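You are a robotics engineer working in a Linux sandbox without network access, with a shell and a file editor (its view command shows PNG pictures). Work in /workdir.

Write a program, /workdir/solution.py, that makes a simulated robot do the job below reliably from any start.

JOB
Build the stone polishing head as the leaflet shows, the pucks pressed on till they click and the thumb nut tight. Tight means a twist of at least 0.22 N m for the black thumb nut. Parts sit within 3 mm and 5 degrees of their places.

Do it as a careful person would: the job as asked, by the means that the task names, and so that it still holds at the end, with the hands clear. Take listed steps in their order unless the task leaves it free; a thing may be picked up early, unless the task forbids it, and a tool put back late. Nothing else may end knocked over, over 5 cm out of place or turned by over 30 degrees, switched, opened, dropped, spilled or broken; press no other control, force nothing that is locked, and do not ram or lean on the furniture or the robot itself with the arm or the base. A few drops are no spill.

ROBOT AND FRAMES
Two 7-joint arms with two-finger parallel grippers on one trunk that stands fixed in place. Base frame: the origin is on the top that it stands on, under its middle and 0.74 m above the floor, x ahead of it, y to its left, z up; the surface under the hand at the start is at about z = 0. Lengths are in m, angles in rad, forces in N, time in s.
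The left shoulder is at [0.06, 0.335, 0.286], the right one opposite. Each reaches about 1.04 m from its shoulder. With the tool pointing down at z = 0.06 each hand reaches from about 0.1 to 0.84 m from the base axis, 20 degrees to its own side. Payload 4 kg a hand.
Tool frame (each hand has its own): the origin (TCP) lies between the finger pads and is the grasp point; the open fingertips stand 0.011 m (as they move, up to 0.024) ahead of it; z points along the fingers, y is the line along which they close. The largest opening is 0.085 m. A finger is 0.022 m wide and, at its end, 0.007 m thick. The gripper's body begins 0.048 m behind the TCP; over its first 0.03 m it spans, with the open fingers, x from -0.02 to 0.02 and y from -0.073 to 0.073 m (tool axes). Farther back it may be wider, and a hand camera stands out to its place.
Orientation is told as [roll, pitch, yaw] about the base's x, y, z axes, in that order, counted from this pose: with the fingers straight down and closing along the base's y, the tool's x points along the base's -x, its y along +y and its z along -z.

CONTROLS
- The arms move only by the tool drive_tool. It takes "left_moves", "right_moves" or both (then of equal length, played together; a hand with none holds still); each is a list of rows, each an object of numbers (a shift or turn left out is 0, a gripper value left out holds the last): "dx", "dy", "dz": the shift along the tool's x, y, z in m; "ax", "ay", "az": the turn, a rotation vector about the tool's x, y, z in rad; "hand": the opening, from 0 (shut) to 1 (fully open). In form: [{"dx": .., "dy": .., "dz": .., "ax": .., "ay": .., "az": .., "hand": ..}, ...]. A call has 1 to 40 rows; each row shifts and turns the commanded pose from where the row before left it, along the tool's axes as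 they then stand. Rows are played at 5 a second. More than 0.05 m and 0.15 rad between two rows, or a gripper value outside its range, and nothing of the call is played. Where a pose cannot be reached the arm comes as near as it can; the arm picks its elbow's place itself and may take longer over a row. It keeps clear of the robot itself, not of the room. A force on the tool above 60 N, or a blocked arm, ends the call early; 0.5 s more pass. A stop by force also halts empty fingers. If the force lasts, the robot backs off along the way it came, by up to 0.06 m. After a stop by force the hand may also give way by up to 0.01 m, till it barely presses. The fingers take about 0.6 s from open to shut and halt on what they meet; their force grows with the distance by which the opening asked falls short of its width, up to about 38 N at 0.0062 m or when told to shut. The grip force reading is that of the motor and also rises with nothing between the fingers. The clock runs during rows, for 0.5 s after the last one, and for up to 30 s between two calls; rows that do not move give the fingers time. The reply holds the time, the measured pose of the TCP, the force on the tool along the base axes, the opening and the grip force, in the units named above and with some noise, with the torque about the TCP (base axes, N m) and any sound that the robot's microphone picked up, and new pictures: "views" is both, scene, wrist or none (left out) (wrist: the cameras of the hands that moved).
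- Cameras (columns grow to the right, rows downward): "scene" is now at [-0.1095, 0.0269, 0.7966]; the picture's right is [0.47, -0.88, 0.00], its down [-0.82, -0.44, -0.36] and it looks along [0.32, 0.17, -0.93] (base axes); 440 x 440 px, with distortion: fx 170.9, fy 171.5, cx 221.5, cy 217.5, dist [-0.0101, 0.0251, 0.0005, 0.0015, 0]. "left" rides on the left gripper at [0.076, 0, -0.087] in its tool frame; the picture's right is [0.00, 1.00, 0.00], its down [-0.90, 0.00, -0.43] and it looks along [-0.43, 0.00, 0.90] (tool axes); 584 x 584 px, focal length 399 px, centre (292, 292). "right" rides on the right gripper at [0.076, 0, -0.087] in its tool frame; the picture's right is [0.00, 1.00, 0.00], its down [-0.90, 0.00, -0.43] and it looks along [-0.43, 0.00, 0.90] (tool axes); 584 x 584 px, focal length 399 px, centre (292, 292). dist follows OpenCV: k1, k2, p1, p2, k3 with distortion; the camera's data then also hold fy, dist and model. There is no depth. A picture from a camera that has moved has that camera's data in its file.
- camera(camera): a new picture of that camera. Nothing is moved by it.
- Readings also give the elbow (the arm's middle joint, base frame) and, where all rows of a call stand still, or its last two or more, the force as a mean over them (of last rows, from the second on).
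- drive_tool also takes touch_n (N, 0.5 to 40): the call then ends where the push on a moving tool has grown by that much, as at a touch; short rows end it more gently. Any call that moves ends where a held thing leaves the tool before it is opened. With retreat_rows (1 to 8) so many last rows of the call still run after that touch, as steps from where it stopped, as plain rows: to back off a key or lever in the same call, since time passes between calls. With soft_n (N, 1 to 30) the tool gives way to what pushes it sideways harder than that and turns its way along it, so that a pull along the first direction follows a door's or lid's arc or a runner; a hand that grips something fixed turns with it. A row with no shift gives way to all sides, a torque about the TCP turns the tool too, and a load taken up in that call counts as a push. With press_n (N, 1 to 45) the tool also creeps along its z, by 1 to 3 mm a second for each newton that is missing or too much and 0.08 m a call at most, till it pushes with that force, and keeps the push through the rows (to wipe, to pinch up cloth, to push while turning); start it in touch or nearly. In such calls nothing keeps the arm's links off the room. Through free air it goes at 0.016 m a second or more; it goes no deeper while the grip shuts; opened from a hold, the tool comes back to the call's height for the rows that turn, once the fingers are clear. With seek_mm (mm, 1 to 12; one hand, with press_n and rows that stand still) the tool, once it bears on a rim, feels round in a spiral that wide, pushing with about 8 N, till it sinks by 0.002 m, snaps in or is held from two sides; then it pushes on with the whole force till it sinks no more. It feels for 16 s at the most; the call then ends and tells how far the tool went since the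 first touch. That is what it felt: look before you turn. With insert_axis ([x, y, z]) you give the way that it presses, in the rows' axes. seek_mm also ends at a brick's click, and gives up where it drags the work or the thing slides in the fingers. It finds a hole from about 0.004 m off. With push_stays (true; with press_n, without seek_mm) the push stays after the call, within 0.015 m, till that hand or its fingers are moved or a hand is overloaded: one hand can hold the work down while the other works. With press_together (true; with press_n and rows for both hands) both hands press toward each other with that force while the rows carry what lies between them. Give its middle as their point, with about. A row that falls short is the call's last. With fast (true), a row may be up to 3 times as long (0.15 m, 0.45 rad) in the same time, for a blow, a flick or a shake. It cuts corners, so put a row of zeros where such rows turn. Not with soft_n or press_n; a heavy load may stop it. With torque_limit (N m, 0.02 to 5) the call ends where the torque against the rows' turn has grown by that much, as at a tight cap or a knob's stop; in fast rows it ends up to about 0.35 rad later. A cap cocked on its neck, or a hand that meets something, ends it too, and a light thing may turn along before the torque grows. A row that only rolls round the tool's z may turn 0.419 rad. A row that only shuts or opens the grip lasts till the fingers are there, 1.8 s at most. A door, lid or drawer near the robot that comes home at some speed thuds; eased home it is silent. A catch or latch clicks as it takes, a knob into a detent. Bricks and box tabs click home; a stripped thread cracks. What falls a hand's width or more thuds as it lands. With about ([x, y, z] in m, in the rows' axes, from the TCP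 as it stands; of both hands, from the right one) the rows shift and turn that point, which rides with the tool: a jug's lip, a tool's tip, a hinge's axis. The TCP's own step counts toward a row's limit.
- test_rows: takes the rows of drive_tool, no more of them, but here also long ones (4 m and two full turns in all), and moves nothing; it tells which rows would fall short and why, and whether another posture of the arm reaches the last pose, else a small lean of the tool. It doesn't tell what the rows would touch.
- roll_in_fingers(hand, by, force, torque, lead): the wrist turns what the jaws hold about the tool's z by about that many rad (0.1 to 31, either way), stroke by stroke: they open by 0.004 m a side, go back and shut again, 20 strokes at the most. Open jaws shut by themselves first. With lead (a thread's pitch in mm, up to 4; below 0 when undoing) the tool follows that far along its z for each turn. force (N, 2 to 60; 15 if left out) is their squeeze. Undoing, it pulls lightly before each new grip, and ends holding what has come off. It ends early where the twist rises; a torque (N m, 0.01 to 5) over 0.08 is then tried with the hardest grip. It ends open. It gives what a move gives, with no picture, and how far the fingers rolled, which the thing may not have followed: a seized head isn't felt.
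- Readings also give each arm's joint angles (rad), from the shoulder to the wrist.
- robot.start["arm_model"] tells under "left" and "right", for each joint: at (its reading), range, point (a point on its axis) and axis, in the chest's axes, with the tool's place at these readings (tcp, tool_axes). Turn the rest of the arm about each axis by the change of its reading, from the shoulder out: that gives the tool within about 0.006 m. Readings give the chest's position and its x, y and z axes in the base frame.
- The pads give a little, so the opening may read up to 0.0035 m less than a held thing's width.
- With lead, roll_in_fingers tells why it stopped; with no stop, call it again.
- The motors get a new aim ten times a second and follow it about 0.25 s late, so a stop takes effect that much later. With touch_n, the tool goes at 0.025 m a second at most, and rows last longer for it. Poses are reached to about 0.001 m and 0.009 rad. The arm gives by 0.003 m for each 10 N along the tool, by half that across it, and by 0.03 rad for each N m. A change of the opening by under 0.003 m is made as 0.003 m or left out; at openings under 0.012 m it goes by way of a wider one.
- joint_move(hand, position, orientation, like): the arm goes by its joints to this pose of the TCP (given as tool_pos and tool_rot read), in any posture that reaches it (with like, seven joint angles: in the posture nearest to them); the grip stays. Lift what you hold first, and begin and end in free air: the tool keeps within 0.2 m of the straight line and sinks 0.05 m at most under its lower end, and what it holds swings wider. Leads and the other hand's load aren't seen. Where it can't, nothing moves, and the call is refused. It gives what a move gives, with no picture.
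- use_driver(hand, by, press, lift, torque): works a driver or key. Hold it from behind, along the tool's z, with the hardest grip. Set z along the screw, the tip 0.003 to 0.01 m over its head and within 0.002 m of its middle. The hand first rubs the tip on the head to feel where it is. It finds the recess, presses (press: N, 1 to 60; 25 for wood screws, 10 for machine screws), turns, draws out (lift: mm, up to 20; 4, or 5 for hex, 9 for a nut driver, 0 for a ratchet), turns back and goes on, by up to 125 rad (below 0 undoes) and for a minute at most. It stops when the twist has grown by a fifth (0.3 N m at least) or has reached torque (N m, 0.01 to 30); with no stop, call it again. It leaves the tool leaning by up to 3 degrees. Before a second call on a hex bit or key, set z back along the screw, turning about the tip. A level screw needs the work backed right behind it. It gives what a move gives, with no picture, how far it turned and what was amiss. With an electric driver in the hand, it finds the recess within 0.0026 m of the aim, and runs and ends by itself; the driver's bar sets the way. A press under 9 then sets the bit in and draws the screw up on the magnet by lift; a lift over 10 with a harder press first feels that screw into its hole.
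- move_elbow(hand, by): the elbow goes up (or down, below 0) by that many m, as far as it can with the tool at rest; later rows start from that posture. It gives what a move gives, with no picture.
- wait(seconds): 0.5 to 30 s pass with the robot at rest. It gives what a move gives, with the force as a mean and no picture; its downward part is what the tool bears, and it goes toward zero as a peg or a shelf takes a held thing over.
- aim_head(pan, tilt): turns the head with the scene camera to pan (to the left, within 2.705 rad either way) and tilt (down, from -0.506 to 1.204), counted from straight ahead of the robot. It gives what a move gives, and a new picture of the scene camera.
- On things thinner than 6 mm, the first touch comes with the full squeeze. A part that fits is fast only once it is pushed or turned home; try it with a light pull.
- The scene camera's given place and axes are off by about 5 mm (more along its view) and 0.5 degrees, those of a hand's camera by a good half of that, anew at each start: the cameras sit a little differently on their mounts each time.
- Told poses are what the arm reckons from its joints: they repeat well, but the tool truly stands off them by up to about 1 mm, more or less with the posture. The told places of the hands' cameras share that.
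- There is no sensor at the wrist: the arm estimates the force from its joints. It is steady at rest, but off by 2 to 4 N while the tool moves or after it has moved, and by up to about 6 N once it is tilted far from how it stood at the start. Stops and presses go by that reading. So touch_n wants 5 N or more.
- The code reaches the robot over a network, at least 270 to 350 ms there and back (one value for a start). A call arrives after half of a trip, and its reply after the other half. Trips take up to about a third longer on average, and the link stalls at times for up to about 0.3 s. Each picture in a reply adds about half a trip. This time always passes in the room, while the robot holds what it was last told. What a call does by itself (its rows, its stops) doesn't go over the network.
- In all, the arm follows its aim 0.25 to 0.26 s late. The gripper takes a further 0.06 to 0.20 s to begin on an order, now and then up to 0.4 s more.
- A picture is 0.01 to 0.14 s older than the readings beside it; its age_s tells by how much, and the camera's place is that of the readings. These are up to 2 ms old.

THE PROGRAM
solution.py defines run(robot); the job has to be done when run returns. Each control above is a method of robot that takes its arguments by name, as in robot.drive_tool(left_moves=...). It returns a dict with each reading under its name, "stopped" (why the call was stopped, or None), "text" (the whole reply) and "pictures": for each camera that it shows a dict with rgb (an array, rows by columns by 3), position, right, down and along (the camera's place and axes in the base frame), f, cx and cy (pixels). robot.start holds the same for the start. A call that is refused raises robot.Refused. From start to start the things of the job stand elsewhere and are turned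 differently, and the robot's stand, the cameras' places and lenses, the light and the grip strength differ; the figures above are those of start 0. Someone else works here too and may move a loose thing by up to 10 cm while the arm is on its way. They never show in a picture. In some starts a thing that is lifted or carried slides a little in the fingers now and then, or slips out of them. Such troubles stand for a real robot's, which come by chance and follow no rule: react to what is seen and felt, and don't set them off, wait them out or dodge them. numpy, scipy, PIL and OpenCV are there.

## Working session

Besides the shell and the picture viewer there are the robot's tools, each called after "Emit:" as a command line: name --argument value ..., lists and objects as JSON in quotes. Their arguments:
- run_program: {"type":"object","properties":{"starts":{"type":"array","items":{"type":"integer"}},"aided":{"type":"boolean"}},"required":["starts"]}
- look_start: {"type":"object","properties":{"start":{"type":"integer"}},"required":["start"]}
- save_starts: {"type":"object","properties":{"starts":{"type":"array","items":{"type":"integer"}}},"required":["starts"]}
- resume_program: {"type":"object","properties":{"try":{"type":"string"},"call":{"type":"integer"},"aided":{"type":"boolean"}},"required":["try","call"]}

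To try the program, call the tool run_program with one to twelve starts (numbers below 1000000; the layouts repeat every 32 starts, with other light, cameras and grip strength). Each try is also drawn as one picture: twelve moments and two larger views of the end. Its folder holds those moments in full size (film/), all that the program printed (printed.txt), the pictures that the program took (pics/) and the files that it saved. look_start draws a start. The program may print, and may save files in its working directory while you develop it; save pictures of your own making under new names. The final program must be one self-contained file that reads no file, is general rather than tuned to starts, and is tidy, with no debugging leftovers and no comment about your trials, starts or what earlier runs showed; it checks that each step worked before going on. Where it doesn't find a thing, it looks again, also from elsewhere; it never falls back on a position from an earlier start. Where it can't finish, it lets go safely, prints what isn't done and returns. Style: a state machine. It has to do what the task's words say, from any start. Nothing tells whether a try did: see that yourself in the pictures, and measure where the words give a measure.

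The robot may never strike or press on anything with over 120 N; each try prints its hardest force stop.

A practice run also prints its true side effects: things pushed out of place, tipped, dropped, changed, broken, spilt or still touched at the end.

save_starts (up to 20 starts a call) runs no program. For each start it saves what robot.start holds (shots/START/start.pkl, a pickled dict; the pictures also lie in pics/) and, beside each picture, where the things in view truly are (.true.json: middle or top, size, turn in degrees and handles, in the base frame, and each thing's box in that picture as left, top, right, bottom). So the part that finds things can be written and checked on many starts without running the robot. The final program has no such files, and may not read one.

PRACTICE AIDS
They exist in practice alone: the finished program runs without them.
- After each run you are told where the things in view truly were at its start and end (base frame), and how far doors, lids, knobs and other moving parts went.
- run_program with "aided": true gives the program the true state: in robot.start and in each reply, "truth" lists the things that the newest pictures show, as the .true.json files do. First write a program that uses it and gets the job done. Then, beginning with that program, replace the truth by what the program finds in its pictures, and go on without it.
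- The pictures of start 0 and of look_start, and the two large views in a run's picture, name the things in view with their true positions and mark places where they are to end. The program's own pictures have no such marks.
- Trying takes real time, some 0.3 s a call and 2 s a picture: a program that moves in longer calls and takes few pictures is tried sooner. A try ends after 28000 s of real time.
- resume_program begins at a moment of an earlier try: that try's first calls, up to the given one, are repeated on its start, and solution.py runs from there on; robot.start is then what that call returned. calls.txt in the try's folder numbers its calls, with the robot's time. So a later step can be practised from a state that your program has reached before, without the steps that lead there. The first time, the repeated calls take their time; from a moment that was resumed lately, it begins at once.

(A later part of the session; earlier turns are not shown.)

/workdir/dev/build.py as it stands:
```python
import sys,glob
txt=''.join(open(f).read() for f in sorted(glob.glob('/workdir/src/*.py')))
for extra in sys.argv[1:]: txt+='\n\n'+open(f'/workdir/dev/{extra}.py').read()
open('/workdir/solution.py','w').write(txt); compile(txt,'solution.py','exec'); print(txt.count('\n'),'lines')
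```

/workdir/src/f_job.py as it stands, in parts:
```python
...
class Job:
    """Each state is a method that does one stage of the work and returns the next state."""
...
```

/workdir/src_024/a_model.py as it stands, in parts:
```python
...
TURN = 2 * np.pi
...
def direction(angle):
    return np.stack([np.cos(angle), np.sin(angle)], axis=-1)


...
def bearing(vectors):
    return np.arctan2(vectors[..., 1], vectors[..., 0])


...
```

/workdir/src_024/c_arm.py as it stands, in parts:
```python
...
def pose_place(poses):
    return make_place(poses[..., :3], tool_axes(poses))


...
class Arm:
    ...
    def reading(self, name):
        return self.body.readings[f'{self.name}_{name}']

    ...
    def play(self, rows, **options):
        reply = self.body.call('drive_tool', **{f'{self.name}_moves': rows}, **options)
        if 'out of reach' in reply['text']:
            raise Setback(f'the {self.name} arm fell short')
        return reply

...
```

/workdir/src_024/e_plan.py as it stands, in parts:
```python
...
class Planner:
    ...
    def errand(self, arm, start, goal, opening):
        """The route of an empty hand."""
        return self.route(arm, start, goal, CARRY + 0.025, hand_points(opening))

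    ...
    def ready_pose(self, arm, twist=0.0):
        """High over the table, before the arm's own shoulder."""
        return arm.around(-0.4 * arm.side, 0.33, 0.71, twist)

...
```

View /workdir/dev/m.png

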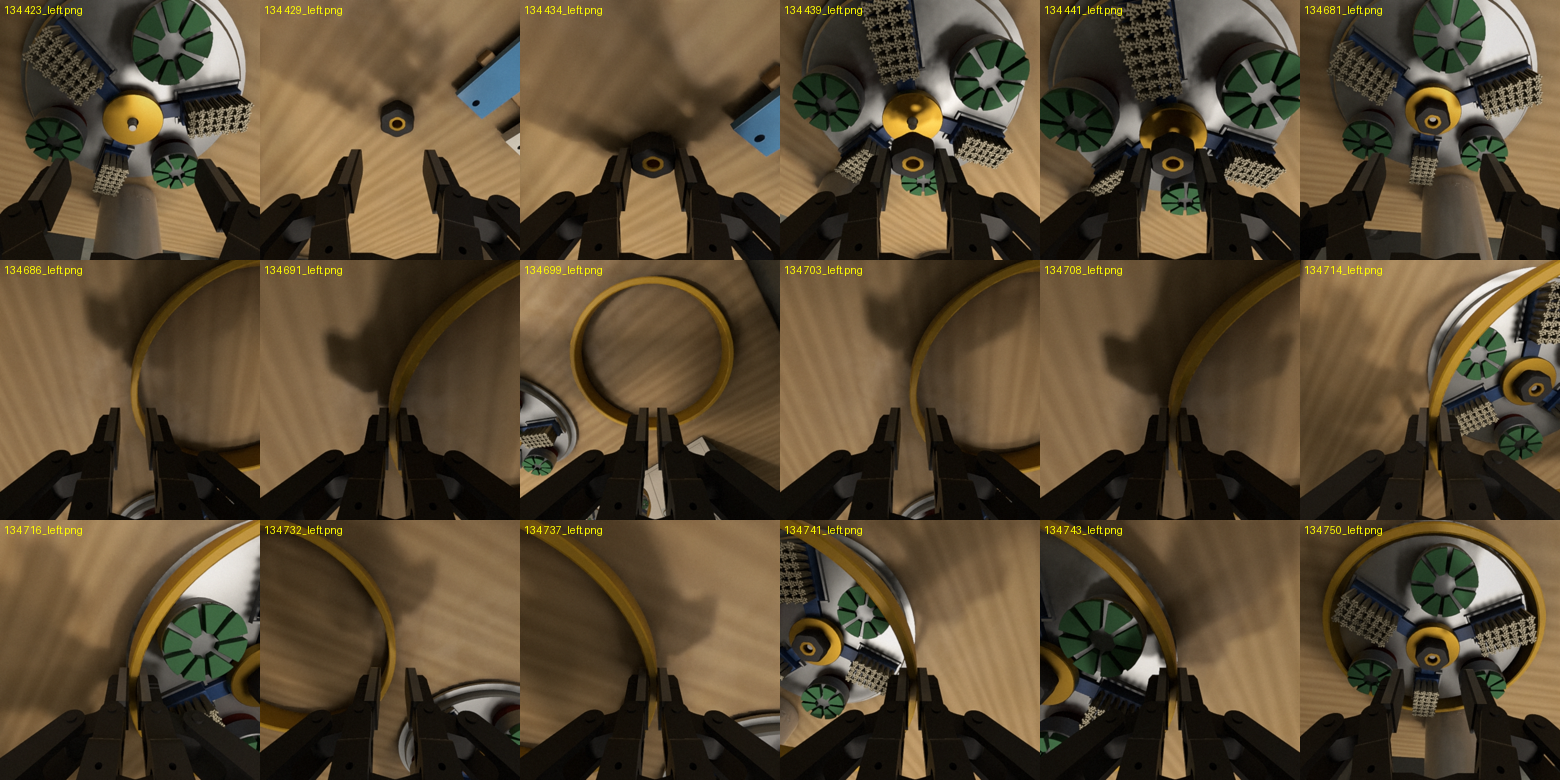

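Emit:
run_program --starts '[160,162,163,168,169,170,172,173,174,182,186,188]'

```text
start 160: the program ran to its end; ended at 1004 s after 469 calls; force stops 0; side effects: none; picture: runs/025_start160/film.png
truly, at the start (base frame, m): drive disc middle [0.3, 0.25, 0.022], turned -89.0 degrees; red cushion ring middle [0.405, 0.015, 0.005], turned 39.0 degrees; red cushion ring middle [0.094, 0.154, 0.005], turned 42.0 degrees; red cushion ring middle [0.218, -0.132, 0.005], turned 33.0 degrees; blue brush block middle [0.462, -0.108, 0.017], turned 128.0 degrees; blue brush block middle [0.096, 0.004, 0.017], turned 57.0 degrees; blue brush block middle [0.581, -0.152, 0.017], turned -154.0 degrees; brass clamp washer middle [0.371, -0.198, 0.005], turned -111.0 degrees; yellow splash ring middle [0.283, 0.508, 0.014], turned -82.0 degrees; green polishing puck middle [0.182, -0.014, 0.011], turned 93.0 degrees; green polishing puck middle [0.499, -0.004, 0.011], turned -142.0 degrees; green polishing puck middle [0.282, 0.015, 0.011], turned -166.0 degrees; black thumb nut middle [0.066, -0.127, 0.008], turned 76.0 degrees; polishing head leaflet middle [0.614, 0.303, 0.133], turned -71.0 degrees; blue lens middle [0.364, -0.425, 0.013], turned -90.0 degrees; white reflector middle [0.292, -0.425, 0.015], turned -90.0 degrees
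truly, at the end (base frame, m): drive disc middle [0.3, 0.251, 0.022], turned -89.0 degrees; red cushion ring middle [0.266, 0.189, 0.023], turned 59.0 degrees; red cushion ring middle [0.264, 0.311, 0.023], turned -15.0 degrees; blue brush block middle [0.246, 0.25, 0.035], turned -179.0 degrees; blue brush block middle [0.327, 0.299, 0.035], turned 61.0 degrees; blue brush block middle [0.328, 0.204, 0.035], turned -59.0 degrees; brass clamp washer middle [0.3, 0.251, 0.028], turned -64.0 degrees; yellow splash ring middle [0.3, 0.251, 0.021], turned -121.0 degrees; green polishing puck middle [0.37, 0.252, 0.039], turned 83.0 degrees; green polishing puck middle [0.266, 0.189, 0.039], turned -114.0 degrees; green polishing puck middle [0.264, 0.311, 0.039], turned -156.0 degrees; black thumb nut middle [0.3, 0.251, 0.041], turned 68.0 degrees
approach: there is no room for this hold on the brush block
carry: stopped in row 4 (left hand): the held thing left the tool; the commanded pose is now the measured one
grasp: the washer is not between the fingers
approach: the washer is not where it was
carry: stopped in row 3 (left hand): the held thing left the tool; the commanded pose is now the measured one
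The polishing head is built.

start 162: the program ran to its end; ended at 983 s after 445 calls; force stops 0; side effects: none; picture: runs/025_start162/film.png
truly, at the start (base frame, m): drive disc middle [0.486, 0.104, 0.022], turned 94.0 degrees; red cushion ring middle [0.257, -0.137, 0.005], turned -43.0 degrees; red cushion ring middle [0.309, 0.278, 0.005], turned -75.0 degrees; red cushion ring middle [0.184, 0.255, 0.005], turned -74.0 degrees; blue brush block middle [0.299, 0.005, 0.017], turned -6.0 degrees; blue brush block middle [0.373, -0.098, 0.017], turned -109.0 degrees; blue brush block middle [0.166, 0.025, 0.017], turned -159.0 degrees; brass clamp washer middle [0.046, 0.124, 0.005], turned -26.0 degrees; yellow splash ring middle [0.734, 0.133, 0.014], turned -174.0 degrees; green polishing puck middle [0.605, -0.086, 0.011], turned -94.0 degrees; green polishing puck middle [0.474, -0.116, 0.011], turned 135.0 degrees; green polishing puck middle [0.282, 0.079, 0.011], turned -61.0 degrees; black thumb nut middle [0.137, 0.108, 0.008], turned -29.0 degrees; polishing head leaflet middle [0.537, -0.31, 0.133], turned -173.0 degrees
truly, at the end (base frame, m): drive disc middle [0.486, 0.105, 0.022], turned 94.0 degrees; red cushion ring middle [0.517, 0.167, 0.023], turned -90.0 degrees; blue brush block middle [0.541, 0.109, 0.035], turned 4.0 degrees; blue brush block middle [0.462, 0.056, 0.035], turned -116.0 degrees; blue brush block middle [0.456, 0.15, 0.035], turned 124.0 degrees; brass clamp washer middle [0.486, 0.105, 0.028], turned -2.0 degrees; yellow splash ring middle [0.487, 0.104, 0.021], turned 170.0 degrees; green polishing puck middle [0.517, 0.168, 0.039], turned -71.0 degrees; green polishing puck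 middle [0.525, 0.047, 0.039], turned 149.0 degrees; green polishing puck middle [0.417, 0.1, 0.039], turned -67.0 degrees; black thumb nut middle [0.486, 0.105, 0.041], turned -40.0 degrees
approach: the cushion ring is not where it was
The polishing head is built.

start 163: the program ran to its end; ended at 942 s after 415 calls; force stops 0; side effects: none; picture: runs/025_start163/film.png
truly, at the start (base frame, m): drive disc middle [0.323, 0.149, 0.022], turned -85.0 degrees; red cushion ring middle [0.138, -0.234, 0.005], turned 39.0 degrees; red cushion ring middle [0.48, -0.285, 0.005], turned -49.0 degrees; red cushion ring middle [0.124, 0.102, 0.005], turned 8.0 degrees; blue brush block middle [0.254, -0.166, 0.017], turned -68.0 degrees; blue brush block middle [0.329, -0.268, 0.017], turned -179.0 degrees; blue brush block middle [0.342, -0.347, 0.017], turned 71.0 degrees; brass clamp washer middle [0.522, -0.093, 0.005], turned 163.0 degrees; yellow splash ring middle [0.322, 0.429, 0.014], turned 164.0 degrees; green polishing puck middle [0.422, -0.067, 0.011], turned -107.0 degrees; green polishing puck middle [0.365, -0.207, 0.011], turned -98.0 degrees; green polishing puck middle [0.164, -0.081, 0.011], turned 124.0 degrees; black thumb nut middle [0.463, -0.401, 0.008], turned 74.0 degrees; polishing head leaflet middle [0.635, 0.212, 0.133], turned -100.0 degrees; blue lens middle [0.364, -0.525, 0.013], turned -90.0 degrees; white reflector middle [0.292, -0.525, 0.015], turned -90.0 degrees
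truly, at the end (base frame, m): drive disc middle [0.323, 0.15, 0.022], turned -84.0 degrees; blue brush block middle [0.355, 0.106, 0.035], turned -55.0 degrees; blue brush block middle [0.269, 0.145, 0.035], turned -174.0 degrees; blue brush block middle [0.346, 0.2, 0.035], turned 66.0 degrees; brass clamp washer middle [0.322, 0.15, 0.028], turned -161.0 degrees; yellow splash ring middle [0.323, 0.149, 0.021], turned 90.0 degrees; green polishing puck middle [0.392, 0.157, 0.039], turned -80.0 degrees; green polishing puck middle [0.294, 0.086, 0.039], turned -82.0 degrees; green polishing puck middle [0.282, 0.207, 0.039], turned 170.0 degrees; black thumb nut middle [0.323, 0.15, 0.041], turned 151.0 degrees
The polishing head is built.

start 168: the program ran to its end; ended at 1132 s after 493 calls; force stops 0; side effects: none; picture: runs/025_start168/film.png
truly, at the start (base frame, m): drive disc middle [0.352, 0.214, 0.022], turned -84.0 degrees; red cushion ring middle [0.218, -0.006, 0.005], turned 171.0 degrees; red cushion ring middle [0.269, -0.178, 0.005], turned 174.0 degrees; red cushion ring middle [0.483, 0.035, 0.005], turned -55.0 degrees; blue brush block middle [0.331, 0.036, 0.017], turned 62.0 degrees; blue brush block middle [0.354, -0.192, 0.017], turned -81.0 degrees; blue brush block middle [0.472, -0.206, 0.017], turned -76.0 degrees; brass clamp washer middle [0.304, -0.09, 0.005], turned -70.0 degrees; yellow splash ring middle [0.295, 0.483, 0.014], turned -162.0 degrees; green polishing puck middle [0.104, 0.136, 0.011], turned -41.0 degrees; green polishing puck middle [0.408, 0.02, 0.011], turned -5.0 degrees; green polishing puck middle [0.114, -0.104, 0.011], turned 84.0 degrees; black thumb nut middle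 [0.198, -0.092, 0.008], turned -18.0 degrees; polishing head leaflet middle [0.646, 0.302, 0.133], turned -90.0 degrees; blue lens middle [0.364, -0.425, 0.013], turned -90.0 degrees; white reflector middle [0.292, -0.425, 0.015], turned -90.0 degrees
truly, at the end (base frame, m): drive disc middle [0.356, 0.208, 0.022], turned -87.0 degrees; red cushion ring middle [0.318, 0.266, 0.023], turned 138.0 degrees; red cushion ring middle [0.426, 0.211, 0.023], turned 137.0 degrees; red cushion ring middle [0.324, 0.146, 0.023], turned -33.0 degrees; blue brush block middle [0.381, 0.256, 0.035], turned 63.0 degrees; blue brush block middle [0.302, 0.206, 0.035], turned -177.0 degrees; blue brush block middle [0.385, 0.162, 0.035], turned -57.0 degrees; brass clamp washer middle [0.357, 0.208, 0.028], turned -85.0 degrees; yellow splash ring middle [0.356, 0.208, 0.021], turned 160.0 degrees; green polishing puck middle [0.324, 0.146, 0.039], turned -38.0 degrees; green polishing puck middle [0.426, 0.211, 0.039], turned 9.0 degrees; green polishing puck middle [0.318, 0.267, 0.039], turned 107.0 degrees; black thumb nut middle [0.356, 0.208, 0.041], turned 3.0 degrees
carry: stopped in row 3 (right hand): the held thing left the tool; the commanded pose is now the measured one
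carry: stopped in row 3 (right hand): the held thing left the tool; the commanded pose is now the measured one
carry: stopped in row 9 (right hand): the held thing left the tool; the commanded pose is now the measured one
carry: stopped in row 5 (right hand): the held thing left the tool; the commanded pose is now the measured one
The polishing head is built.

start 169: the program ran to its end; ended at 1006 s after 437 calls; force stops 0; side effects: none; picture: runs/025_start169/film.png
truly, at the start (base frame, m): drive disc middle [0.429, 0.229, 0.022], turned -121.0 degrees; red cushion ring middle [0.187, 0.152, 0.005], turned -26.0 degrees; red cushion ring middle [0.298, 0.36, 0.005], turned -105.0 degrees; red cushion ring middle [0.128, 0.202, 0.005], turned 71.0 degrees; blue brush block middle [0.215, -0.137, 0.017], turned -106.0 degrees; blue brush block middle [0.051, -0.114, 0.017], turned -105.0 degrees; blue brush block middle [0.345, -0.036, 0.017], turned 31.0 degrees; brass clamp washer middle [0.13, -0.218, 0.005], turned -68.0 degrees; yellow splash ring middle [0.626, 0.404, 0.014], turned 44.0 degrees; green polishing puck middle [0.29, 0.069, 0.011], turned 167.0 degrees; green polishing puck middle [0.228, 0.015, 0.011], turned 138.0 degrees; green polishing puck middle [0.012, 0.205, 0.011], turned 155.0 degrees; black thumb nut middle [0.149, -0.023, 0.008], turned -119.0 degrees; polishing head leaflet middle [0.538, -0.054, 0.133], turned -134.0 degrees
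truly, at the end (base frame, m): drive disc middle [0.412, 0.152, 0.022], turned -122.0 degrees; red cushion ring middle [0.415, 0.222, 0.023], turned -98.0 degrees; red cushion ring middle [0.351, 0.119, 0.023], turned 70.0 degrees; blue brush block middle [0.41, 0.098, 0.035], turned -92.0 degrees; blue brush block middle [0.367, 0.181, 0.035], turned 148.0 degrees; blue brush block middle [0.461, 0.178, 0.035], turned 28.0 degrees; brass clamp washer middle [0.413, 0.152, 0.028], turned -170.0 degrees; yellow splash ring middle [0.413, 0.152, 0.021], turned 12.0 degrees; green polishing puck middle [0.415, 0.222, 0.039], turned 165.0 degrees; green polishing puck middle [0.471, 0.115, 0.039], turned 127.0 degrees; green polishing puck middle [0.35, 0.12, 0.039], turned 73.0 degrees; black thumb nut middle [0.412, 0.152, 0.041], turned -93.0 degrees
align: the drive disc is not where it was
The polishing head is built.

start 170: the program ran to its end; ended at 948 s after 422 calls; force stops 0; side effects: none; picture: runs/025_start170/film.png
truly, at the start (base frame, m): drive disc middle [0.291, 0.55, 0.022], turned -18.0 degrees; red cushion ring middle [0.082, 0.525, 0.005], turned -6.0 degrees; red cushion ring middle [0.29, 0.155, 0.005], turned -86.0 degrees; red cushion ring middle [0.429, 0.23, 0.005], turned -177.0 degrees; blue brush block middle [0.316, 0.334, 0.017], turned 104.0 degrees; blue brush block middle [0.389, 0.326, 0.017], turned -80.0 degrees; blue brush block middle [0.133, 0.237, 0.017], turned -34.0 degrees; brass clamp washer middle [0.332, 0.079, 0.005], turned 4.0 degrees; yellow splash ring middle [0.348, 0.85, 0.014], turned 108.0 degrees; green polishing puck middle [0.224, 0.328, 0.011], turned -180.0 degrees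; green polishing puck middle [0.305, 0.225, 0.011], turned -3.0 degrees; green polishing puck middle [0.169, 0.091, 0.011], turned 99.0 degrees; black thumb nut middle [0.15, 0.158, 0.008], turned 169.0 degrees; polishing head leaflet middle [0.557, 0.479, 0.133], turned -90.0 degrees; blue lens middle [0.314, -0.125, 0.013], turned -90.0 degrees; white reflector middle [0.242, -0.125, 0.015], turned -90.0 degrees
truly, at the end (base frame, m): drive disc middle [0.291, 0.55, 0.022], turned -18.0 degrees; red cushion ring middle [0.223, 0.536, 0.023], turned -64.0 degrees; red cushion ring middle [0.313, 0.617, 0.023], turned 46.0 degrees; blue brush block middle [0.275, 0.499, 0.035], turned -108.0 degrees; blue brush block middle [0.345, 0.561, 0.035], turned 12.0 degrees; blue brush block middle [0.255, 0.592, 0.035], turned 132.0 degrees; brass clamp washer middle [0.292, 0.551, 0.028], turned 87.0 degrees; yellow splash ring middle [0.291, 0.551, 0.021], turned 130.0 degrees; green polishing puck middle [0.313, 0.617, 0.039], turned -128.0 degrees; green polishing puck middle [0.223, 0.536, 0.039], turned 70.0 degrees; green polishing puck middle [0.338, 0.498, 0.039], turned -158.0 degrees; black thumb nut middle [0.291, 0.55, 0.041], turned -112.0 degrees
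The polishing head is built.

start 172: the program ran to its end; ended at 1239 s after 618 calls; force stops 0; side effects: none; picture: runs/025_start172/film.png
truly, at the start (base frame, m): drive disc middle [0.244, 0.426, 0.022], turned -94.0 degrees; red cushion ring middle [0.391, 0.239, 0.005], turned 108.0 degrees; red cushion ring middle [0.34, 0.013, 0.005], turned -55.0 degrees; red cushion ring middle [0.126, 0.009, 0.005], turned -97.0 degrees; blue brush block middle [0.363, 0.155, 0.017], turned -157.0 degrees; blue brush block middle [0.109, -0.093, 0.017], turned 14.0 degrees; blue brush block middle [0.544, 0.0, 0.017], turned -95.0 degrees; brass clamp washer middle [0.252, 0.096, 0.005], turned -90.0 degrees; yellow splash ring middle [0.249, 0.734, 0.014], turned -160.0 degrees; green polishing puck middle [0.2, 0.015, 0.011], turned 79.0 degrees; green polishing puck middle [0.127, 0.105, 0.011], turned -120.0 degrees; green polishing puck middle [0.211, 0.248, 0.011], turned 88.0 degrees; black thumb nut middle [0.475, 0.079, 0.008], turned 19.0 degrees; polishing head leaflet middle [0.581, 0.519, 0.133], turned -71.0 degrees; blue lens middle [0.364, -0.225, 0.013], turned -90.0 degrees; white reflector middle [0.292, -0.225, 0.015], turned -90.0 degrees
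truly, at the end (base frame, m): drive disc middle [0.243, 0.429, 0.022], turned -93.0 degrees; red cushion ring middle [0.211, 0.491, 0.023], turned 144.0 degrees; red cushion ring middle [0.205, 0.369, 0.023], turned -58.0 degrees; blue brush block middle [0.189, 0.431, 0.035], turned 177.0 degrees; blue brush block middle [0.268, 0.379, 0.035], turned -63.0 degrees; blue brush block middle [0.273, 0.474, 0.035], turned 57.0 degrees; brass clamp washer middle [0.243, 0.429, 0.028], turned -15.0 degrees; yellow splash ring middle [0.243, 0.429, 0.021], turned -154.0 degrees; green polishing puck middle [0.313, 0.425, 0.039], turned 165.0 degrees; green polishing puck middle [0.211, 0.491, 0.039], turned -3.0 degrees; green polishing puck middle [0.205, 0.37, 0.039], turned 135.0 degrees; black thumb nut middle [0.243, 0.428, 0.041], turned 45.0 degrees
grasp: the cushion ring is not between the fingers
approach: the cushion ring is not where it was
The polishing head is built.

start 173: the program ran to its end; ended at 1086 s after 484 calls; force stops 0; side effects: none; picture: runs/025_start173/film.png
truly, at the start (base frame, m): drive disc middle [0.333, 0.648, 0.022], turned -18.0 degrees; red cushion ring middle [0.357, 0.191, 0.005], turned -145.0 degrees; red cushion ring middle [0.389, 0.121, 0.005], turned 92.0 degrees; red cushion ring middle [0.171, 0.238, 0.005], turned 63.0 degrees; blue brush block middle [0.485, 0.443, 0.017], turned -96.0 degrees; blue brush block middle [0.244, 0.443, 0.017], turned 84.0 degrees; blue brush block middle [0.477, 0.25, 0.017], turned 124.0 degrees; brass clamp washer middle [0.213, 0.341, 0.005], turned 71.0 degrees; yellow splash ring middle [0.302, 0.956, 0.014], turned -76.0 degrees; green polishing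 puck middle [0.016, 0.24, 0.011], turned 159.0 degrees; green polishing puck middle [0.343, 0.321, 0.011], turned -176.0 degrees; black thumb nut middle [0.428, 0.358, 0.008], turned 80.0 degrees; polishing head leaflet middle [0.648, 0.58, 0.133], turned -88.0 degrees; blue lens middle [0.364, -0.025, 0.013], turned -90.0 degrees; white reflector middle [0.292, -0.025, 0.015], turned -90.0 degrees; parts rest middle [0.292, -0.025, 0.005], turned -90.0 degrees
truly, at the end (base frame, m): drive disc middle [0.333, 0.648, 0.022], turned -18.0 degrees; red cushion ring middle [0.354, 0.714, 0.023], turned -42.0 degrees; red cushion ring middle [0.381, 0.596, 0.023], turned 165.0 degrees; red cushion ring middle [0.265, 0.634, 0.023], turned 107.0 degrees; blue brush block middle [0.296, 0.689, 0.035], turned 132.0 degrees; blue brush block middle [0.387, 0.66, 0.035], turned 12.0 degrees; blue brush block middle [0.317, 0.597, 0.035], turned -108.0 degrees; brass clamp washer middle [0.334, 0.648, 0.028], turned 103.0 degrees; yellow splash ring middle [0.333, 0.649, 0.021], turned -123.0 degrees; green polishing puck middle [0.265, 0.633, 0.039], turned -79.0 degrees; green polishing puck middle [0.355, 0.715, 0.039], turned -122.0 degrees; green polishing puck middle [0.38, 0.596, 0.039], turned -29.0 degrees; black thumb nut middle [0.333, 0.648, 0.041], turned 138.0 degrees
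The polishing head is built.

start 174: the program ran to its end; ended at 1113 s after 480 calls; force stops 0; side effects: none; picture: runs/025_start174/film.png
truly, at the start (base frame, m): drive disc middle [0.26, 0.27, 0.022], turned -90.0 degrees; red cushion ring middle [0.416, 0.127, 0.005], turned -62.0 degrees; red cushion ring middle [0.318, -0.006, 0.005], turned -23.0 degrees; red cushion ring middle [0.457, 0.023, 0.005], turned 167.0 degrees; blue brush block middle [0.211, -0.036, 0.017], turned 179.0 degrees; blue brush block middle [0.112, 0.007, 0.017], turned -3.0 degrees; blue brush block middle [0.406, -0.239, 0.017], turned -148.0 degrees; brass clamp washer middle [0.477, -0.129, 0.005], turned -115.0 degrees; yellow splash ring middle [0.126, 0.57, 0.014], turned -6.0 degrees; green polishing puck middle [0.034, 0.211, 0.011], turned 110.0 degrees; green polishing puck middle [0.263, 0.106, 0.011], turned 150.0 degrees; green polishing puck middle [0.093, -0.164, 0.011], turned 77.0 degrees; black thumb nut middle [0.247, -0.139, 0.008], turned 137.0 degrees; polishing head leaflet middle [0.61, 0.318, 0.133], turned -93.0 degrees; blue lens middle [0.314, -0.375, 0.013], turned -90.0 degrees; white reflector middle [0.242, -0.375, 0.015], turned -90.0 degrees
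truly, at the end (base frame, m): drive disc middle [0.26, 0.27, 0.022], turned -90.0 degrees; red cushion ring middle [0.224, 0.209, 0.023], turned -13.0 degrees; red cushion ring middle [0.226, 0.33, 0.023], turned -145.0 degrees; blue brush block middle [0.206, 0.27, 0.035], turned 179.0 degrees; blue brush block middle [0.288, 0.317, 0.035], turned 59.0 degrees; blue brush block middle [0.288, 0.222, 0.035], turned -60.0 degrees; brass clamp washer middle [0.26, 0.27, 0.028], turned -115.0 degrees; yellow splash ring middle [0.261, 0.27, 0.021], turned -168.0 degrees; green polishing puck middle [0.225, 0.33, 0.039], turned 119.0 degrees; green polishing puck middle [0.225, 0.209, 0.039], turned 150.0 degrees; green polishing puck middle [0.33, 0.269, 0.039], turned 106.0 degrees; black thumb nut middle [0.26, 0.27, 0.041], turned 157.0 degrees
grasp: the cushion ring is not between the fingers
approach: the cushion ring is not where it was
The polishing head is built.

start 182: the program ran to its end; ended at 751 s after 364 calls; force stops 0; side effects: none; picture: runs/025_start182/film.png
truly, at the start (base frame, m): drive disc middle [0.476, 0.03, 0.022], turned -179.0 degrees; red cushion ring middle [0.096, -0.002, 0.005], turned -26.0 degrees; red cushion ring middle [0.216, 0.193, 0.005], turned 157.0 degrees; red cushion ring middle [0.482, 0.257, 0.005], turned -116.0 degrees; blue brush block middle [0.176, -0.076, 0.017], turned -20.0 degrees; blue brush block middle [0.253, 0.278, 0.017], turned 126.0 degrees; blue brush block middle [0.118, 0.091, 0.017], turned 177.0 degrees; brass clamp washer middle [0.223, 0.077, 0.005], turned 90.0 degrees; yellow splash ring middle [0.723, 0.133, 0.014], turned 90.0 degrees; green polishing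 puck middle [0.315, 0.102, 0.011], turned 117.0 degrees; green polishing puck middle [0.279, -0.019, 0.011], turned 54.0 degrees; green polishing puck middle [0.236, -0.206, 0.011], turned -98.0 degrees; black thumb nut middle [0.089, -0.099, 0.008], turned 12.0 degrees; polishing head leaflet middle [0.591, -0.252, 0.133], turned 171.0 degrees
truly, at the end (base frame, m): drive disc middle [0.476, 0.029, 0.022], turned -179.0 degrees; red cushion ring middle [0.415, 0.062, 0.023], turned -4.0 degrees; red cushion ring middle [0.535, 0.065, 0.023], turned 118.0 degrees; red cushion ring middle [0.477, -0.041, 0.023], turned -155.0 degrees; blue brush block middle [0.523, 0.003, 0.035], turned -29.0 degrees; blue brush block middle [0.474, 0.084, 0.035], turned 91.0 degrees; blue brush block middle [0.429, 0.001, 0.035], turned -149.0 degrees; brass clamp washer middle [0.475, 0.03, 0.029], turned 21.0 degrees; yellow splash ring middle [0.723, 0.133, 0.014], turned 90.0 degrees; green polishing puck middle [0.535, 0.065, 0.039], turned 97.0 degrees; green polishing puck middle [0.414, 0.062, 0.039], turned 44.0 degrees; green polishing puck middle [0.477, -0.041, 0.039], turned -66.0 degrees; black thumb nut middle [0.089, -0.099, 0.008], turned 12.0 degrees; polishing head leaflet middle [0.591, -0.252, 0.133], turned 171.0 degrees
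choose: stopped in row 11 (right hand): the arm was blocked (upper arm on something outside); the commanded pose is now the measured one
choose: stopped in row 6 (right hand): the arm was blocked; the commanded pose is now the measured one
choose: stopped in row 2 (right hand): the arm was blocked (upper arm on something outside); the commanded pose is now the measured one
choose: stopped in row 2 (right hand): the arm was blocked (upper arm on something outside); the commanded pose is now the measured one
choose: stopped in row 2 (right hand): the arm was blocked (upper arm on something outside); the commanded pose is now the measured one
choose: stopped in row 2 (right hand): the arm was blocked (upper arm on something outside); the commanded pose is now the measured one
choose: stopped in row 2 (right hand): the arm was blocked (upper arm on something outside); the commanded pose is now the measured one
choose: stopped in row 2 (right hand): the arm was blocked (upper arm on something outside); the commanded pose is now the measured one
choose: stopped in row 2 (right hand): the arm was blocked (upper arm on something outside); the commanded pose is now the measured one
choose: stopped in row 2 (right hand): the arm was blocked (upper arm on something outside); the commanded pose is now the measured one
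choose: stopped in row 2 (right hand): the arm was blocked; the commanded pose is now the measured one
choose: stopped in row 2 (right hand): the arm was blocked (upper arm on something outside); the commanded pose is now the measured one
choose: stopped in row 2 (right hand): the arm was blocked (upper arm on something outside); the commanded pose is now the measured one
choose: stopped in row 2 (right hand): the arm was blocked (upper arm on something outside); the commanded pose is now the measured one
choose: stopped in row 2 (right hand): the arm was blocked (upper arm on something outside); the commanded pose is now the measured one
choose: stopped in row 2 (right hand): the arm was blocked (upper arm on something outside); the commanded pose is now the measured one
Not done: thumb nut, splash ring

start 186: the program ran to its end; ended at 1032 s after 460 calls; force stops 0; side effects: none; picture: runs/025_start186/film.png
truly, at the start (base frame, m): drive disc middle [0.439, -0.015, 0.022], turned -16.0 degrees; red cushion ring middle [0.122, 0.252, 0.005], turned 167.0 degrees; red cushion ring middle [0.105, -0.105, 0.005], turned -29.0 degrees; red cushion ring middle [0.249, 0.22, 0.005], turned -64.0 degrees; blue brush block middle [0.383, 0.208, 0.017], turned 143.0 degrees; blue brush block middle [0.223, 0.341, 0.017], turned -111.0 degrees; blue brush block middle [0.11, 0.003, 0.017], turned 13.0 degrees; brass clamp washer middle [0.042, 0.124, 0.005], turned -30.0 degrees; yellow splash ring middle [0.739, -0.008, 0.014], turned 124.0 degrees; green polishing puck middle [0.261, 0.006, 0.011], turned -82.0 degrees; green polishing puck middle [0.238, -0.083, 0.011], turned -113.0 degrees; green polishing puck middle [0.105,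 -0.212, 0.011], turned 80.0 degrees; black thumb nut middle [0.198, 0.098, 0.008], turned 9.0 degrees; polishing head leaflet middle [0.466, -0.317, 0.133], turned -174.0 degrees
truly, at the end (base frame, m): drive disc middle [0.437, -0.015, 0.022], turned -16.0 degrees; red cushion ring middle [0.486, -0.065, 0.023], turned 3.0 degrees; red cushion ring middle [0.369, -0.031, 0.023], turned -120.0 degrees; blue brush block middle [0.399, 0.025, 0.035], turned 134.0 degrees; blue brush block middle [0.491, -0.001, 0.035], turned 14.0 degrees; blue brush block middle [0.423, -0.067, 0.035], turned -108.0 degrees; brass clamp washer middle [0.437, -0.015, 0.028], turned -25.0 degrees; yellow splash ring middle [0.437, -0.014, 0.021], turned 159.0 degrees; green polishing puck middle [0.457, 0.053, 0.039], turned -97.0 degrees; green polishing puck middle [0.369, -0.031, 0.039], turned -118.0 degrees; green polishing puck middle [0.486, -0.065, 0.039], turned -16.0 degrees; black thumb nut middle [0.437, -0.015, 0.041], turned -43.0 degrees
approach: the cushion ring is not where it was
The polishing head is built.

start 188: the program ran to its end; ended at 1157 s after 527 calls; force stops 0; side effects: none; picture: runs/025_start188/film.png
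truly, at the start (base frame, m): drive disc middle [0.31, 0.614, 0.022], turned -95.0 degrees; red cushion ring middle [0.468, 0.261, 0.005], turned -144.0 degrees; blue brush block middle [0.057, 0.595, 0.017], turned 37.0 degrees; blue brush block middle [0.488, 0.343, 0.017], turned -169.0 degrees; blue brush block middle [0.462, 0.423, 0.017], turned 148.0 degrees; brass clamp washer middle [0.023, 0.431, 0.005], turned 41.0 degrees; yellow splash ring middle [0.26, 0.903, 0.014], turned 43.0 degrees; green polishing puck middle [0.313, 0.44, 0.011], turned 38.0 degrees; green polishing puck middle [0.333, 0.238, 0.011], turned 67.0 degrees; green polishing puck middle [0.135, 0.262, 0.011], turned 98.0 degrees; black thumb nut middle [0.345, 0.314, 0.008], turned -160.0 degrees; blue lens middle [0.364, -0.025, 0.013], turned -90.0 degrees; white reflector middle [0.292, -0.025, 0.015], turned -90.0 degrees; parts rest middle [0.292, -0.025, 0.005], turned -90.0 degrees; green lamp board middle [0.22, -0.025, 0.012], turned -90.0 degrees; step light cover middle [0.345, -0.27, 0.017], turned -90.0 degrees
truly, at the end (base frame, m): drive disc middle [0.31, 0.615, 0.022], turned -95.0 degrees; red cushion ring middle [0.28, 0.678, 0.023], turned 142.0 degrees; red cushion ring middle [0.27, 0.558, 0.023], turned -80.0 degrees; blue brush block middle [0.341, 0.66, 0.035], turned 55.0 degrees; blue brush block middle [0.255, 0.619, 0.035], turned 175.0 degrees; blue brush block middle [0.333, 0.565, 0.035], turned -65.0 degrees; brass clamp washer middle [0.309, 0.615, 0.028], turned -30.0 degrees; yellow splash ring middle [0.31, 0.614, 0.021], turned 16.0 degrees; green polishing puck middle [0.28, 0.678, 0.039], turned 68.0 degrees; green polishing puck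 middle [0.27, 0.557, 0.039], turned 127.0 degrees; green polishing puck middle [0.379, 0.609, 0.039], turned -176.0 degrees; black thumb nut middle [0.31, 0.615, 0.041], turned -72.0 degrees
carry: stopped in row 9 (left hand): the held thing left the tool; the commanded pose is now the measured one
carry: stopped in row 3 (left hand): the held thing left the tool; the commanded pose is now the measured one
align: stopped in row 4 (left hand): the force on the tool changed by as much as was asked; the commanded pose now lies on the row's line, as far along as the tool got
set_down: something lies under the brush block
carry: stopped in row 3 (left hand): the held thing left the tool; the commanded pose is now the measured one
carry: stopped in row 4 (left hand): the held thing left the tool; the commanded pose is now the measured one
The polishing head is built.
```

View /workdir/runs/025_start182/film.png

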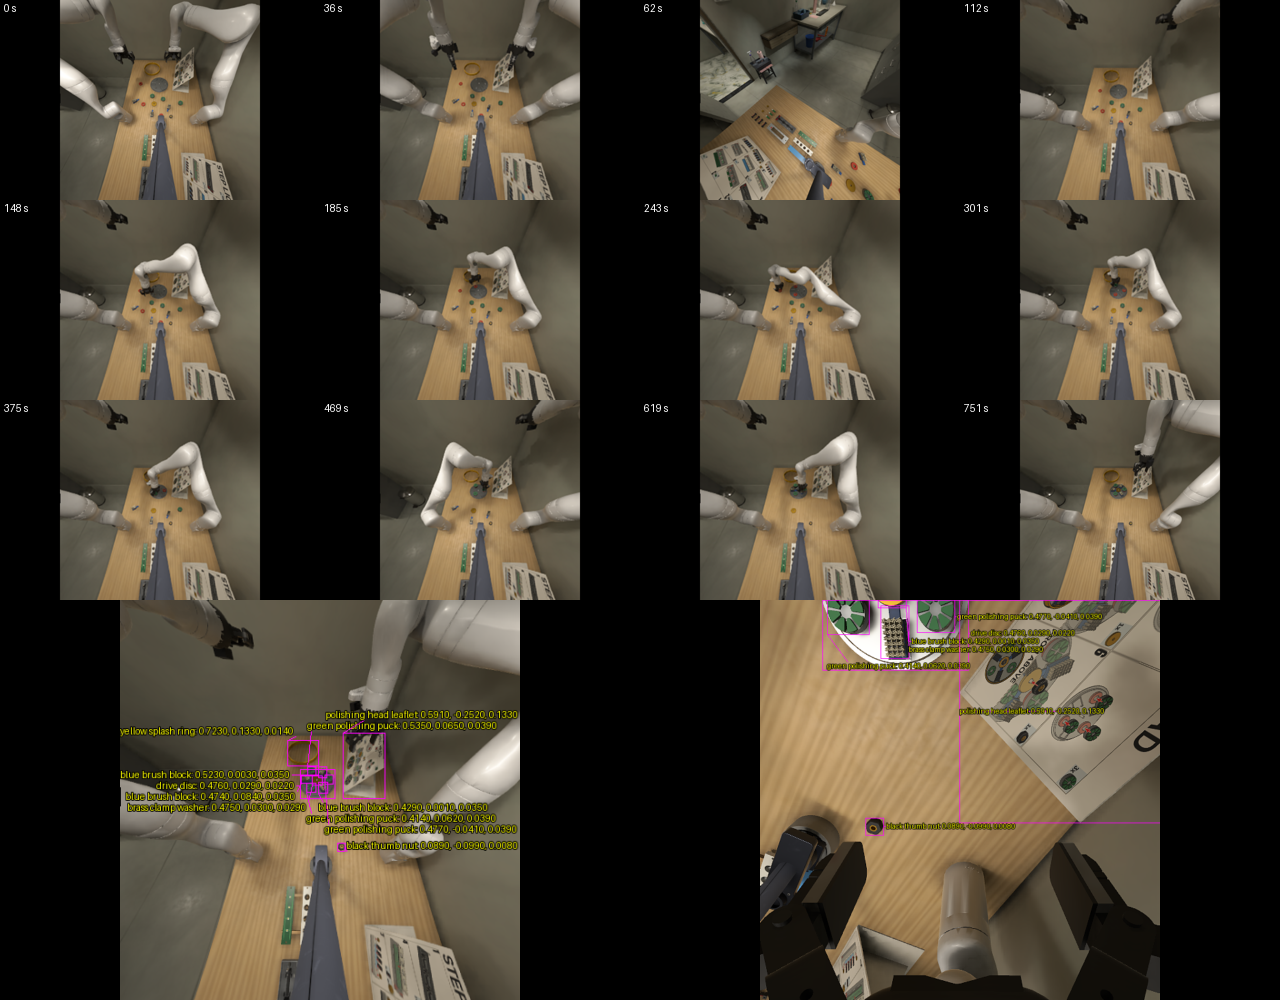

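```bash
cd /workdir && sed -n 292,325p runs/025_start182/calls.txt | tr '\n' ';' && ls runs/025_start182/film runs/025_start182/pics | tail -32 | tr '\n' ' '
```

```text
292 631.2 s drive_tool;293 632.8 s drive_tool;294 633.8 s drive_tool;295 635.7 s drive_tool;296 638.1 s drive_tool;297 639.4 s drive_tool;298 640.5 s drive_tool;299 642.4 s drive_tool;300 645.4 s drive_tool;301 646.7 s drive_tool;302 648.6 s drive_tool;303 649.7 s drive_tool;304 651.5 s drive_tool;305 653.0 s drive_tool;306 656.2 s drive_tool;307 657.2 s drive_tool;308 659.6 s drive_tool;309 660.7 s drive_tool;310 664.9 s drive_tool;311 666.2 s drive_tool;312 668.0 s drive_tool;313 669.5 s drive_tool;314 670.6 s drive_tool;315 681.1 s drive_tool;316 683.5 s drive_tool;317 684.6 s drive_tool;318 688.6 s drive_tool;319 689.8 s drive_tool;320 691.0 s drive_tool;321 693.6 s drive_tool;322 694.6 s drive_tool;323 696.0 s drive_tool;324 697.5 s drive_tool;325 698.6 s drive_tool;290_right.json 290_right.png 295_right.json 295_right.png 299_right.json 299_right.png 301_right.json 301_right.png 309_right.json 309_right.png 314_right.json 314_right.png 319_right.json 319_right.png 323_right.json 323_right.png 326_right.json 326_right.png 332_right.json 332_right.png 336_right.json 336_right.png 341_right.json 341_right.png 346_right.json 346_right.png 348_right.json 348_right.png 353_right.json 353_right.png 356_right.json 356_right.png 
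```

```bash
cd /workdir && cat > dev/probe_elbow.py <<'E'
def run(robot):
    np.set_printoptions(suppress=True,precision=2,linewidth=150)
    job=Job(robot); arm=job.body.arms[1]
    def tell(t):
        across=direction(bearing(arm.wrist-arm.shoulder)+TURN/4)
        print(t,'pose',arm.pose,'elbow',np.array(arm.reading('elbow')),'swing %.2f'%((arm.reading('elbow')-arm.shoulder)[:2]@across),'q',np.array(arm.reading('joint angles')))
    tell('start')
    job.table.outline=np.array([[0,-1,-0.40],[1,0,-0.9],[0,1,-0.35],[-1,0,-0.9]])
    legs=job.planner.errand(arm,arm.pose,job.planner.ready_pose(arm),arm.opening)
    print([len(l) for l in legs])
    for leg in legs:
        for pose in leg:
            rows=arm.rows([pose_place(pose)])
            for k in range(0,len(rows),2):
                r=arm.play(rows[k:k+2]); tell(r['stopped'] or '')
                if r['stopped']: return
E
python3 dev/build.py probe_elbow
```

```text
1987 lines
```

Emit:
resume_program --try "runs/025_start182" --call 314

```text
start 182: the program ran to its end; ended at 690 s after 17 calls; force stops 0; side effects: none; picture: runs/026_start182/film.png
truly, at the start (base frame, m): drive disc middle [0.476, 0.03, 0.022], turned -179.0 degrees; red cushion ring middle [0.096, -0.002, 0.005], turned -26.0 degrees; red cushion ring middle [0.216, 0.193, 0.005], turned 157.0 degrees; red cushion ring middle [0.482, 0.257, 0.005], turned -116.0 degrees; blue brush block middle [0.176, -0.076, 0.017], turned -20.0 degrees; blue brush block middle [0.253, 0.278, 0.017], turned 126.0 degrees; blue brush block middle [0.118, 0.091, 0.017], turned 177.0 degrees; brass clamp washer middle [0.223, 0.077, 0.005], turned 90.0 degrees; yellow splash ring middle [0.723, 0.133, 0.014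], turned 90.0 degrees; green polishing puck middle [0.315, 0.102, 0.011], turned 117.0 degrees; green polishing puck middle [0.279, -0.019, 0.011], turned 54.0 degrees; green polishing puck middle [0.236, -0.206, 0.011], turned -98.0 degrees; black thumb nut middle [0.089, -0.099, 0.008], turned 12.0 degrees; polishing head leaflet middle [0.591, -0.252, 0.133], turned 171.0 degrees
truly, at the end (base frame, m): drive disc middle [0.476, 0.029, 0.022], turned -179.0 degrees; red cushion ring middle [0.415, 0.062, 0.023], turned -4.0 degrees; red cushion ring middle [0.477, -0.041, 0.023], turned -155.0 degrees; blue brush block middle [0.523, 0.003, 0.035], turned -29.0 degrees; blue brush block middle [0.474, 0.084, 0.035], turned 91.0 degrees; blue brush block middle [0.429, 0.001, 0.035], turned -149.0 degrees; brass clamp washer middle [0.475, 0.03, 0.029], turned 21.0 degrees; yellow splash ring middle [0.723, 0.133, 0.014], turned 90.0 degrees; green polishing puck middle [0.535, 0.065, 0.039], turned 97.0 degrees; green polishing puck middle [0.414, 0.062, 0.039], turned 44.0 degrees; green polishing puck middle [0.477, -0.041, 0.039], turned -66.0 degrees; black thumb nut middle [0.089, -0.099, 0.008], turned 12.0 degrees; polishing head leaflet middle [0.591, -0.252, 0.133], turned 171.0 degrees
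start pose [0.47 0.03 0.1  0.02 0.  ] elbow [ 0.26 -0.12  0.59] swing 0.03 q [ 0.83  0.77  0.21  1.43 -0.18  0.96 -0.56]
[9, 8]
 pose [0.49 0.03 0.11 0.04 0.  ] elbow [ 0.27 -0.12  0.58] swing 0.03 q [ 0.8   0.78  0.21  1.34 -0.17  1.04 -0.53]
 pose [0.51 0.03 0.13 0.06 0.  ] elbow [ 0.28 -0.12  0.58] swing 0.03 q [ 0.78  0.79  0.2   1.26 -0.16  1.12 -0.5 ]
 pose [ 0.53  0.03  0.15  0.09 -0.  ] elbow [ 0.28 -0.13  0.58] swing 0.02 q [ 0.76  0.79  0.2   1.19 -0.15  1.18 -0.47]
 pose [ 0.54  0.03  0.17  0.1  -0.  ] elbow [ 0.29 -0.13  0.58] swing 0.02 q [ 0.73  0.8   0.2   1.11 -0.15  1.24 -0.44]
 pose [0.55 0.02 0.19 0.13 0.01] elbow [ 0.29 -0.14  0.58] swing 0.02 q [ 0.7   0.8   0.19  1.04 -0.14  1.32 -0.4 ]
 pose [0.56 0.01 0.2  0.15 0.  ] elbow [ 0.3  -0.14  0.58] swing 0.02 q [ 0.69  0.79  0.19  1.   -0.13  1.36 -0.38]
 pose [ 0.56  0.    0.22  0.18 -0.  ] elbow [ 0.3  -0.15  0.59] swing 0.02 q [ 0.66  0.77  0.18  0.98 -0.13  1.4  -0.33]
 pose [ 0.56 -0.01  0.24  0.2   0.  ] elbow [ 0.29 -0.16  0.59] swing 0.02 q [ 0.64  0.74  0.18  0.98 -0.12  1.43 -0.29]
 pose [ 0.56 -0.03  0.26  0.22  0.  ] elbow [ 0.28 -0.17  0.61] swing 0.02 q [ 0.62  0.7   0.17  1.   -0.11  1.45 -0.26]
 pose [ 0.55 -0.04  0.27  0.24 -0.  ] elbow [ 0.27 -0.19  0.62] swing 0.01 q [ 0.61  0.64  0.17  1.06 -0.1   1.45 -0.22]
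 pose [ 0.53 -0.07  0.29  0.27 -0.  ] elbow [ 0.25 -0.21  0.64] swing 0.01 q [ 0.59  0.57  0.16  1.11 -0.09  1.46 -0.18]
 pose [ 0.51 -0.09  0.31  0.29  0.  ] elbow [ 0.23 -0.22  0.66] swing 0.01 q [ 0.58  0.5   0.16  1.19 -0.08  1.46 -0.14]
 pose [ 0.49 -0.11  0.33  0.31 -0.  ] elbow [ 0.21 -0.24  0.67] swing 0.01 q [ 0.57  0.41  0.16  1.26 -0.06  1.47 -0.11]
 pose [ 0.46 -0.13  0.35  0.33  0.01] elbow [ 0.18 -0.26  0.68] swing 0.01 q [ 0.56  0.33  0.15  1.33 -0.05  1.49 -0.07]
 pose [ 0.43 -0.16  0.36  0.36 -0.  ] elbow [ 0.14 -0.29  0.7 ] swing 0.00 q [ 0.55  0.23  0.15  1.41 -0.04  1.5  -0.04]
 pose [ 0.4  -0.18  0.38  0.38 -0.  ] elbow [ 0.11 -0.31  0.7 ] swing 0.00 q [ 0.54  0.13  0.14  1.47 -0.01  1.54 -0.02]
 pose [ 0.36 -0.2   0.4   0.4   0.  ] elbow [ 0.08 -0.33  0.71] swing -0.00 q [ 0.53  0.04  0.14  1.52 -0.01  1.58  0.02]
```

```bash
cd /workdir && python3 dev/build.py harness && cat dev/calls.py && sed -n 312,364p runs/025_start182/calls.txt | awk '{printf "%s:%s ", $1,$2}'
```

```text
2017 lines
from lib import *
run=sys.argv[1];a,b=map(int,sys.argv[2:4]); L=load(run); E=events(run); ST=[e for e in E if e[0]=='state']
for i in range(a,min(b+1,len(L))):
    n,kw,r=L[i]; st=[e for e in ST if e[1]<=i][-1]
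    h=kw.get('hand') or ('left' if 'left_moves' in kw else 'right'); rows=kw.get(h+'_moves',[])
    o={k:v for k,v in kw.items() if not k.endswith('_moves') and k not in('hand','like','orientation','position')}
    tool_=tool(r,h); near=[t for t in tr(r) if t['name'] in NAMES and t['name']!='drive disc' and np.hypot(*(np.array(t['centre'][:2])-tool_[:2,3]))<(0.13 if 'splash' in t['name'] else 0.035)]
    print(i,st[2],n[:5],h[0],len(rows),o or '',('g%.1f'%(rows[0]['hand']*85) if rows and 'hand' in rows[0] else ''),'t%.0f'%r['clock'],np.round(S.place_pose(tool_)*[1e3,1e3,1e3,1,1],2).tolist(),'F',r[h+'_ft_force'],'Tz',r[h+'_torque'][2],'w%.1f'%(r[h+'_grip_width']*1e3),(r.get('stopped') or '')[:110],[l for l in r['text'].split('\n') if 'heard' in l or 'out of reach' in l] or '',
      [(t['name'][-5:],t['centre'],t['yaw'],t['tilt']) for t in near] if r['pictures'] else '')
312:668.0 313:669.5 314:670.6 315:681.1 316:683.5 317:684.6 318:688.6 319:689.8 320:691.0 321:693.6 322:694.6 323:696.0 324:697.5 325:698.6 326:699.9 327:701.4 328:702.5 329:703.8 330:705.5 331:706.6 332:707.9 333:709.5 334:710.6 335:711.8 336:713.4 337:714.5 338:715.8 339:717.4 340:718.5 341:719.8 342:721.4 343:722.5 344:723.9 345:725.5 346:726.6 347:727.9 348:729.5 349:730.7 350:732.0 351:733.6 352:734.8 353:736.1 354:737.7 355:738.8 356:740.0 357:741.6 358:742.7 359:744.1 360:745.6 361:746.7 362:747.9 363:749.5 364:750.7 
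```

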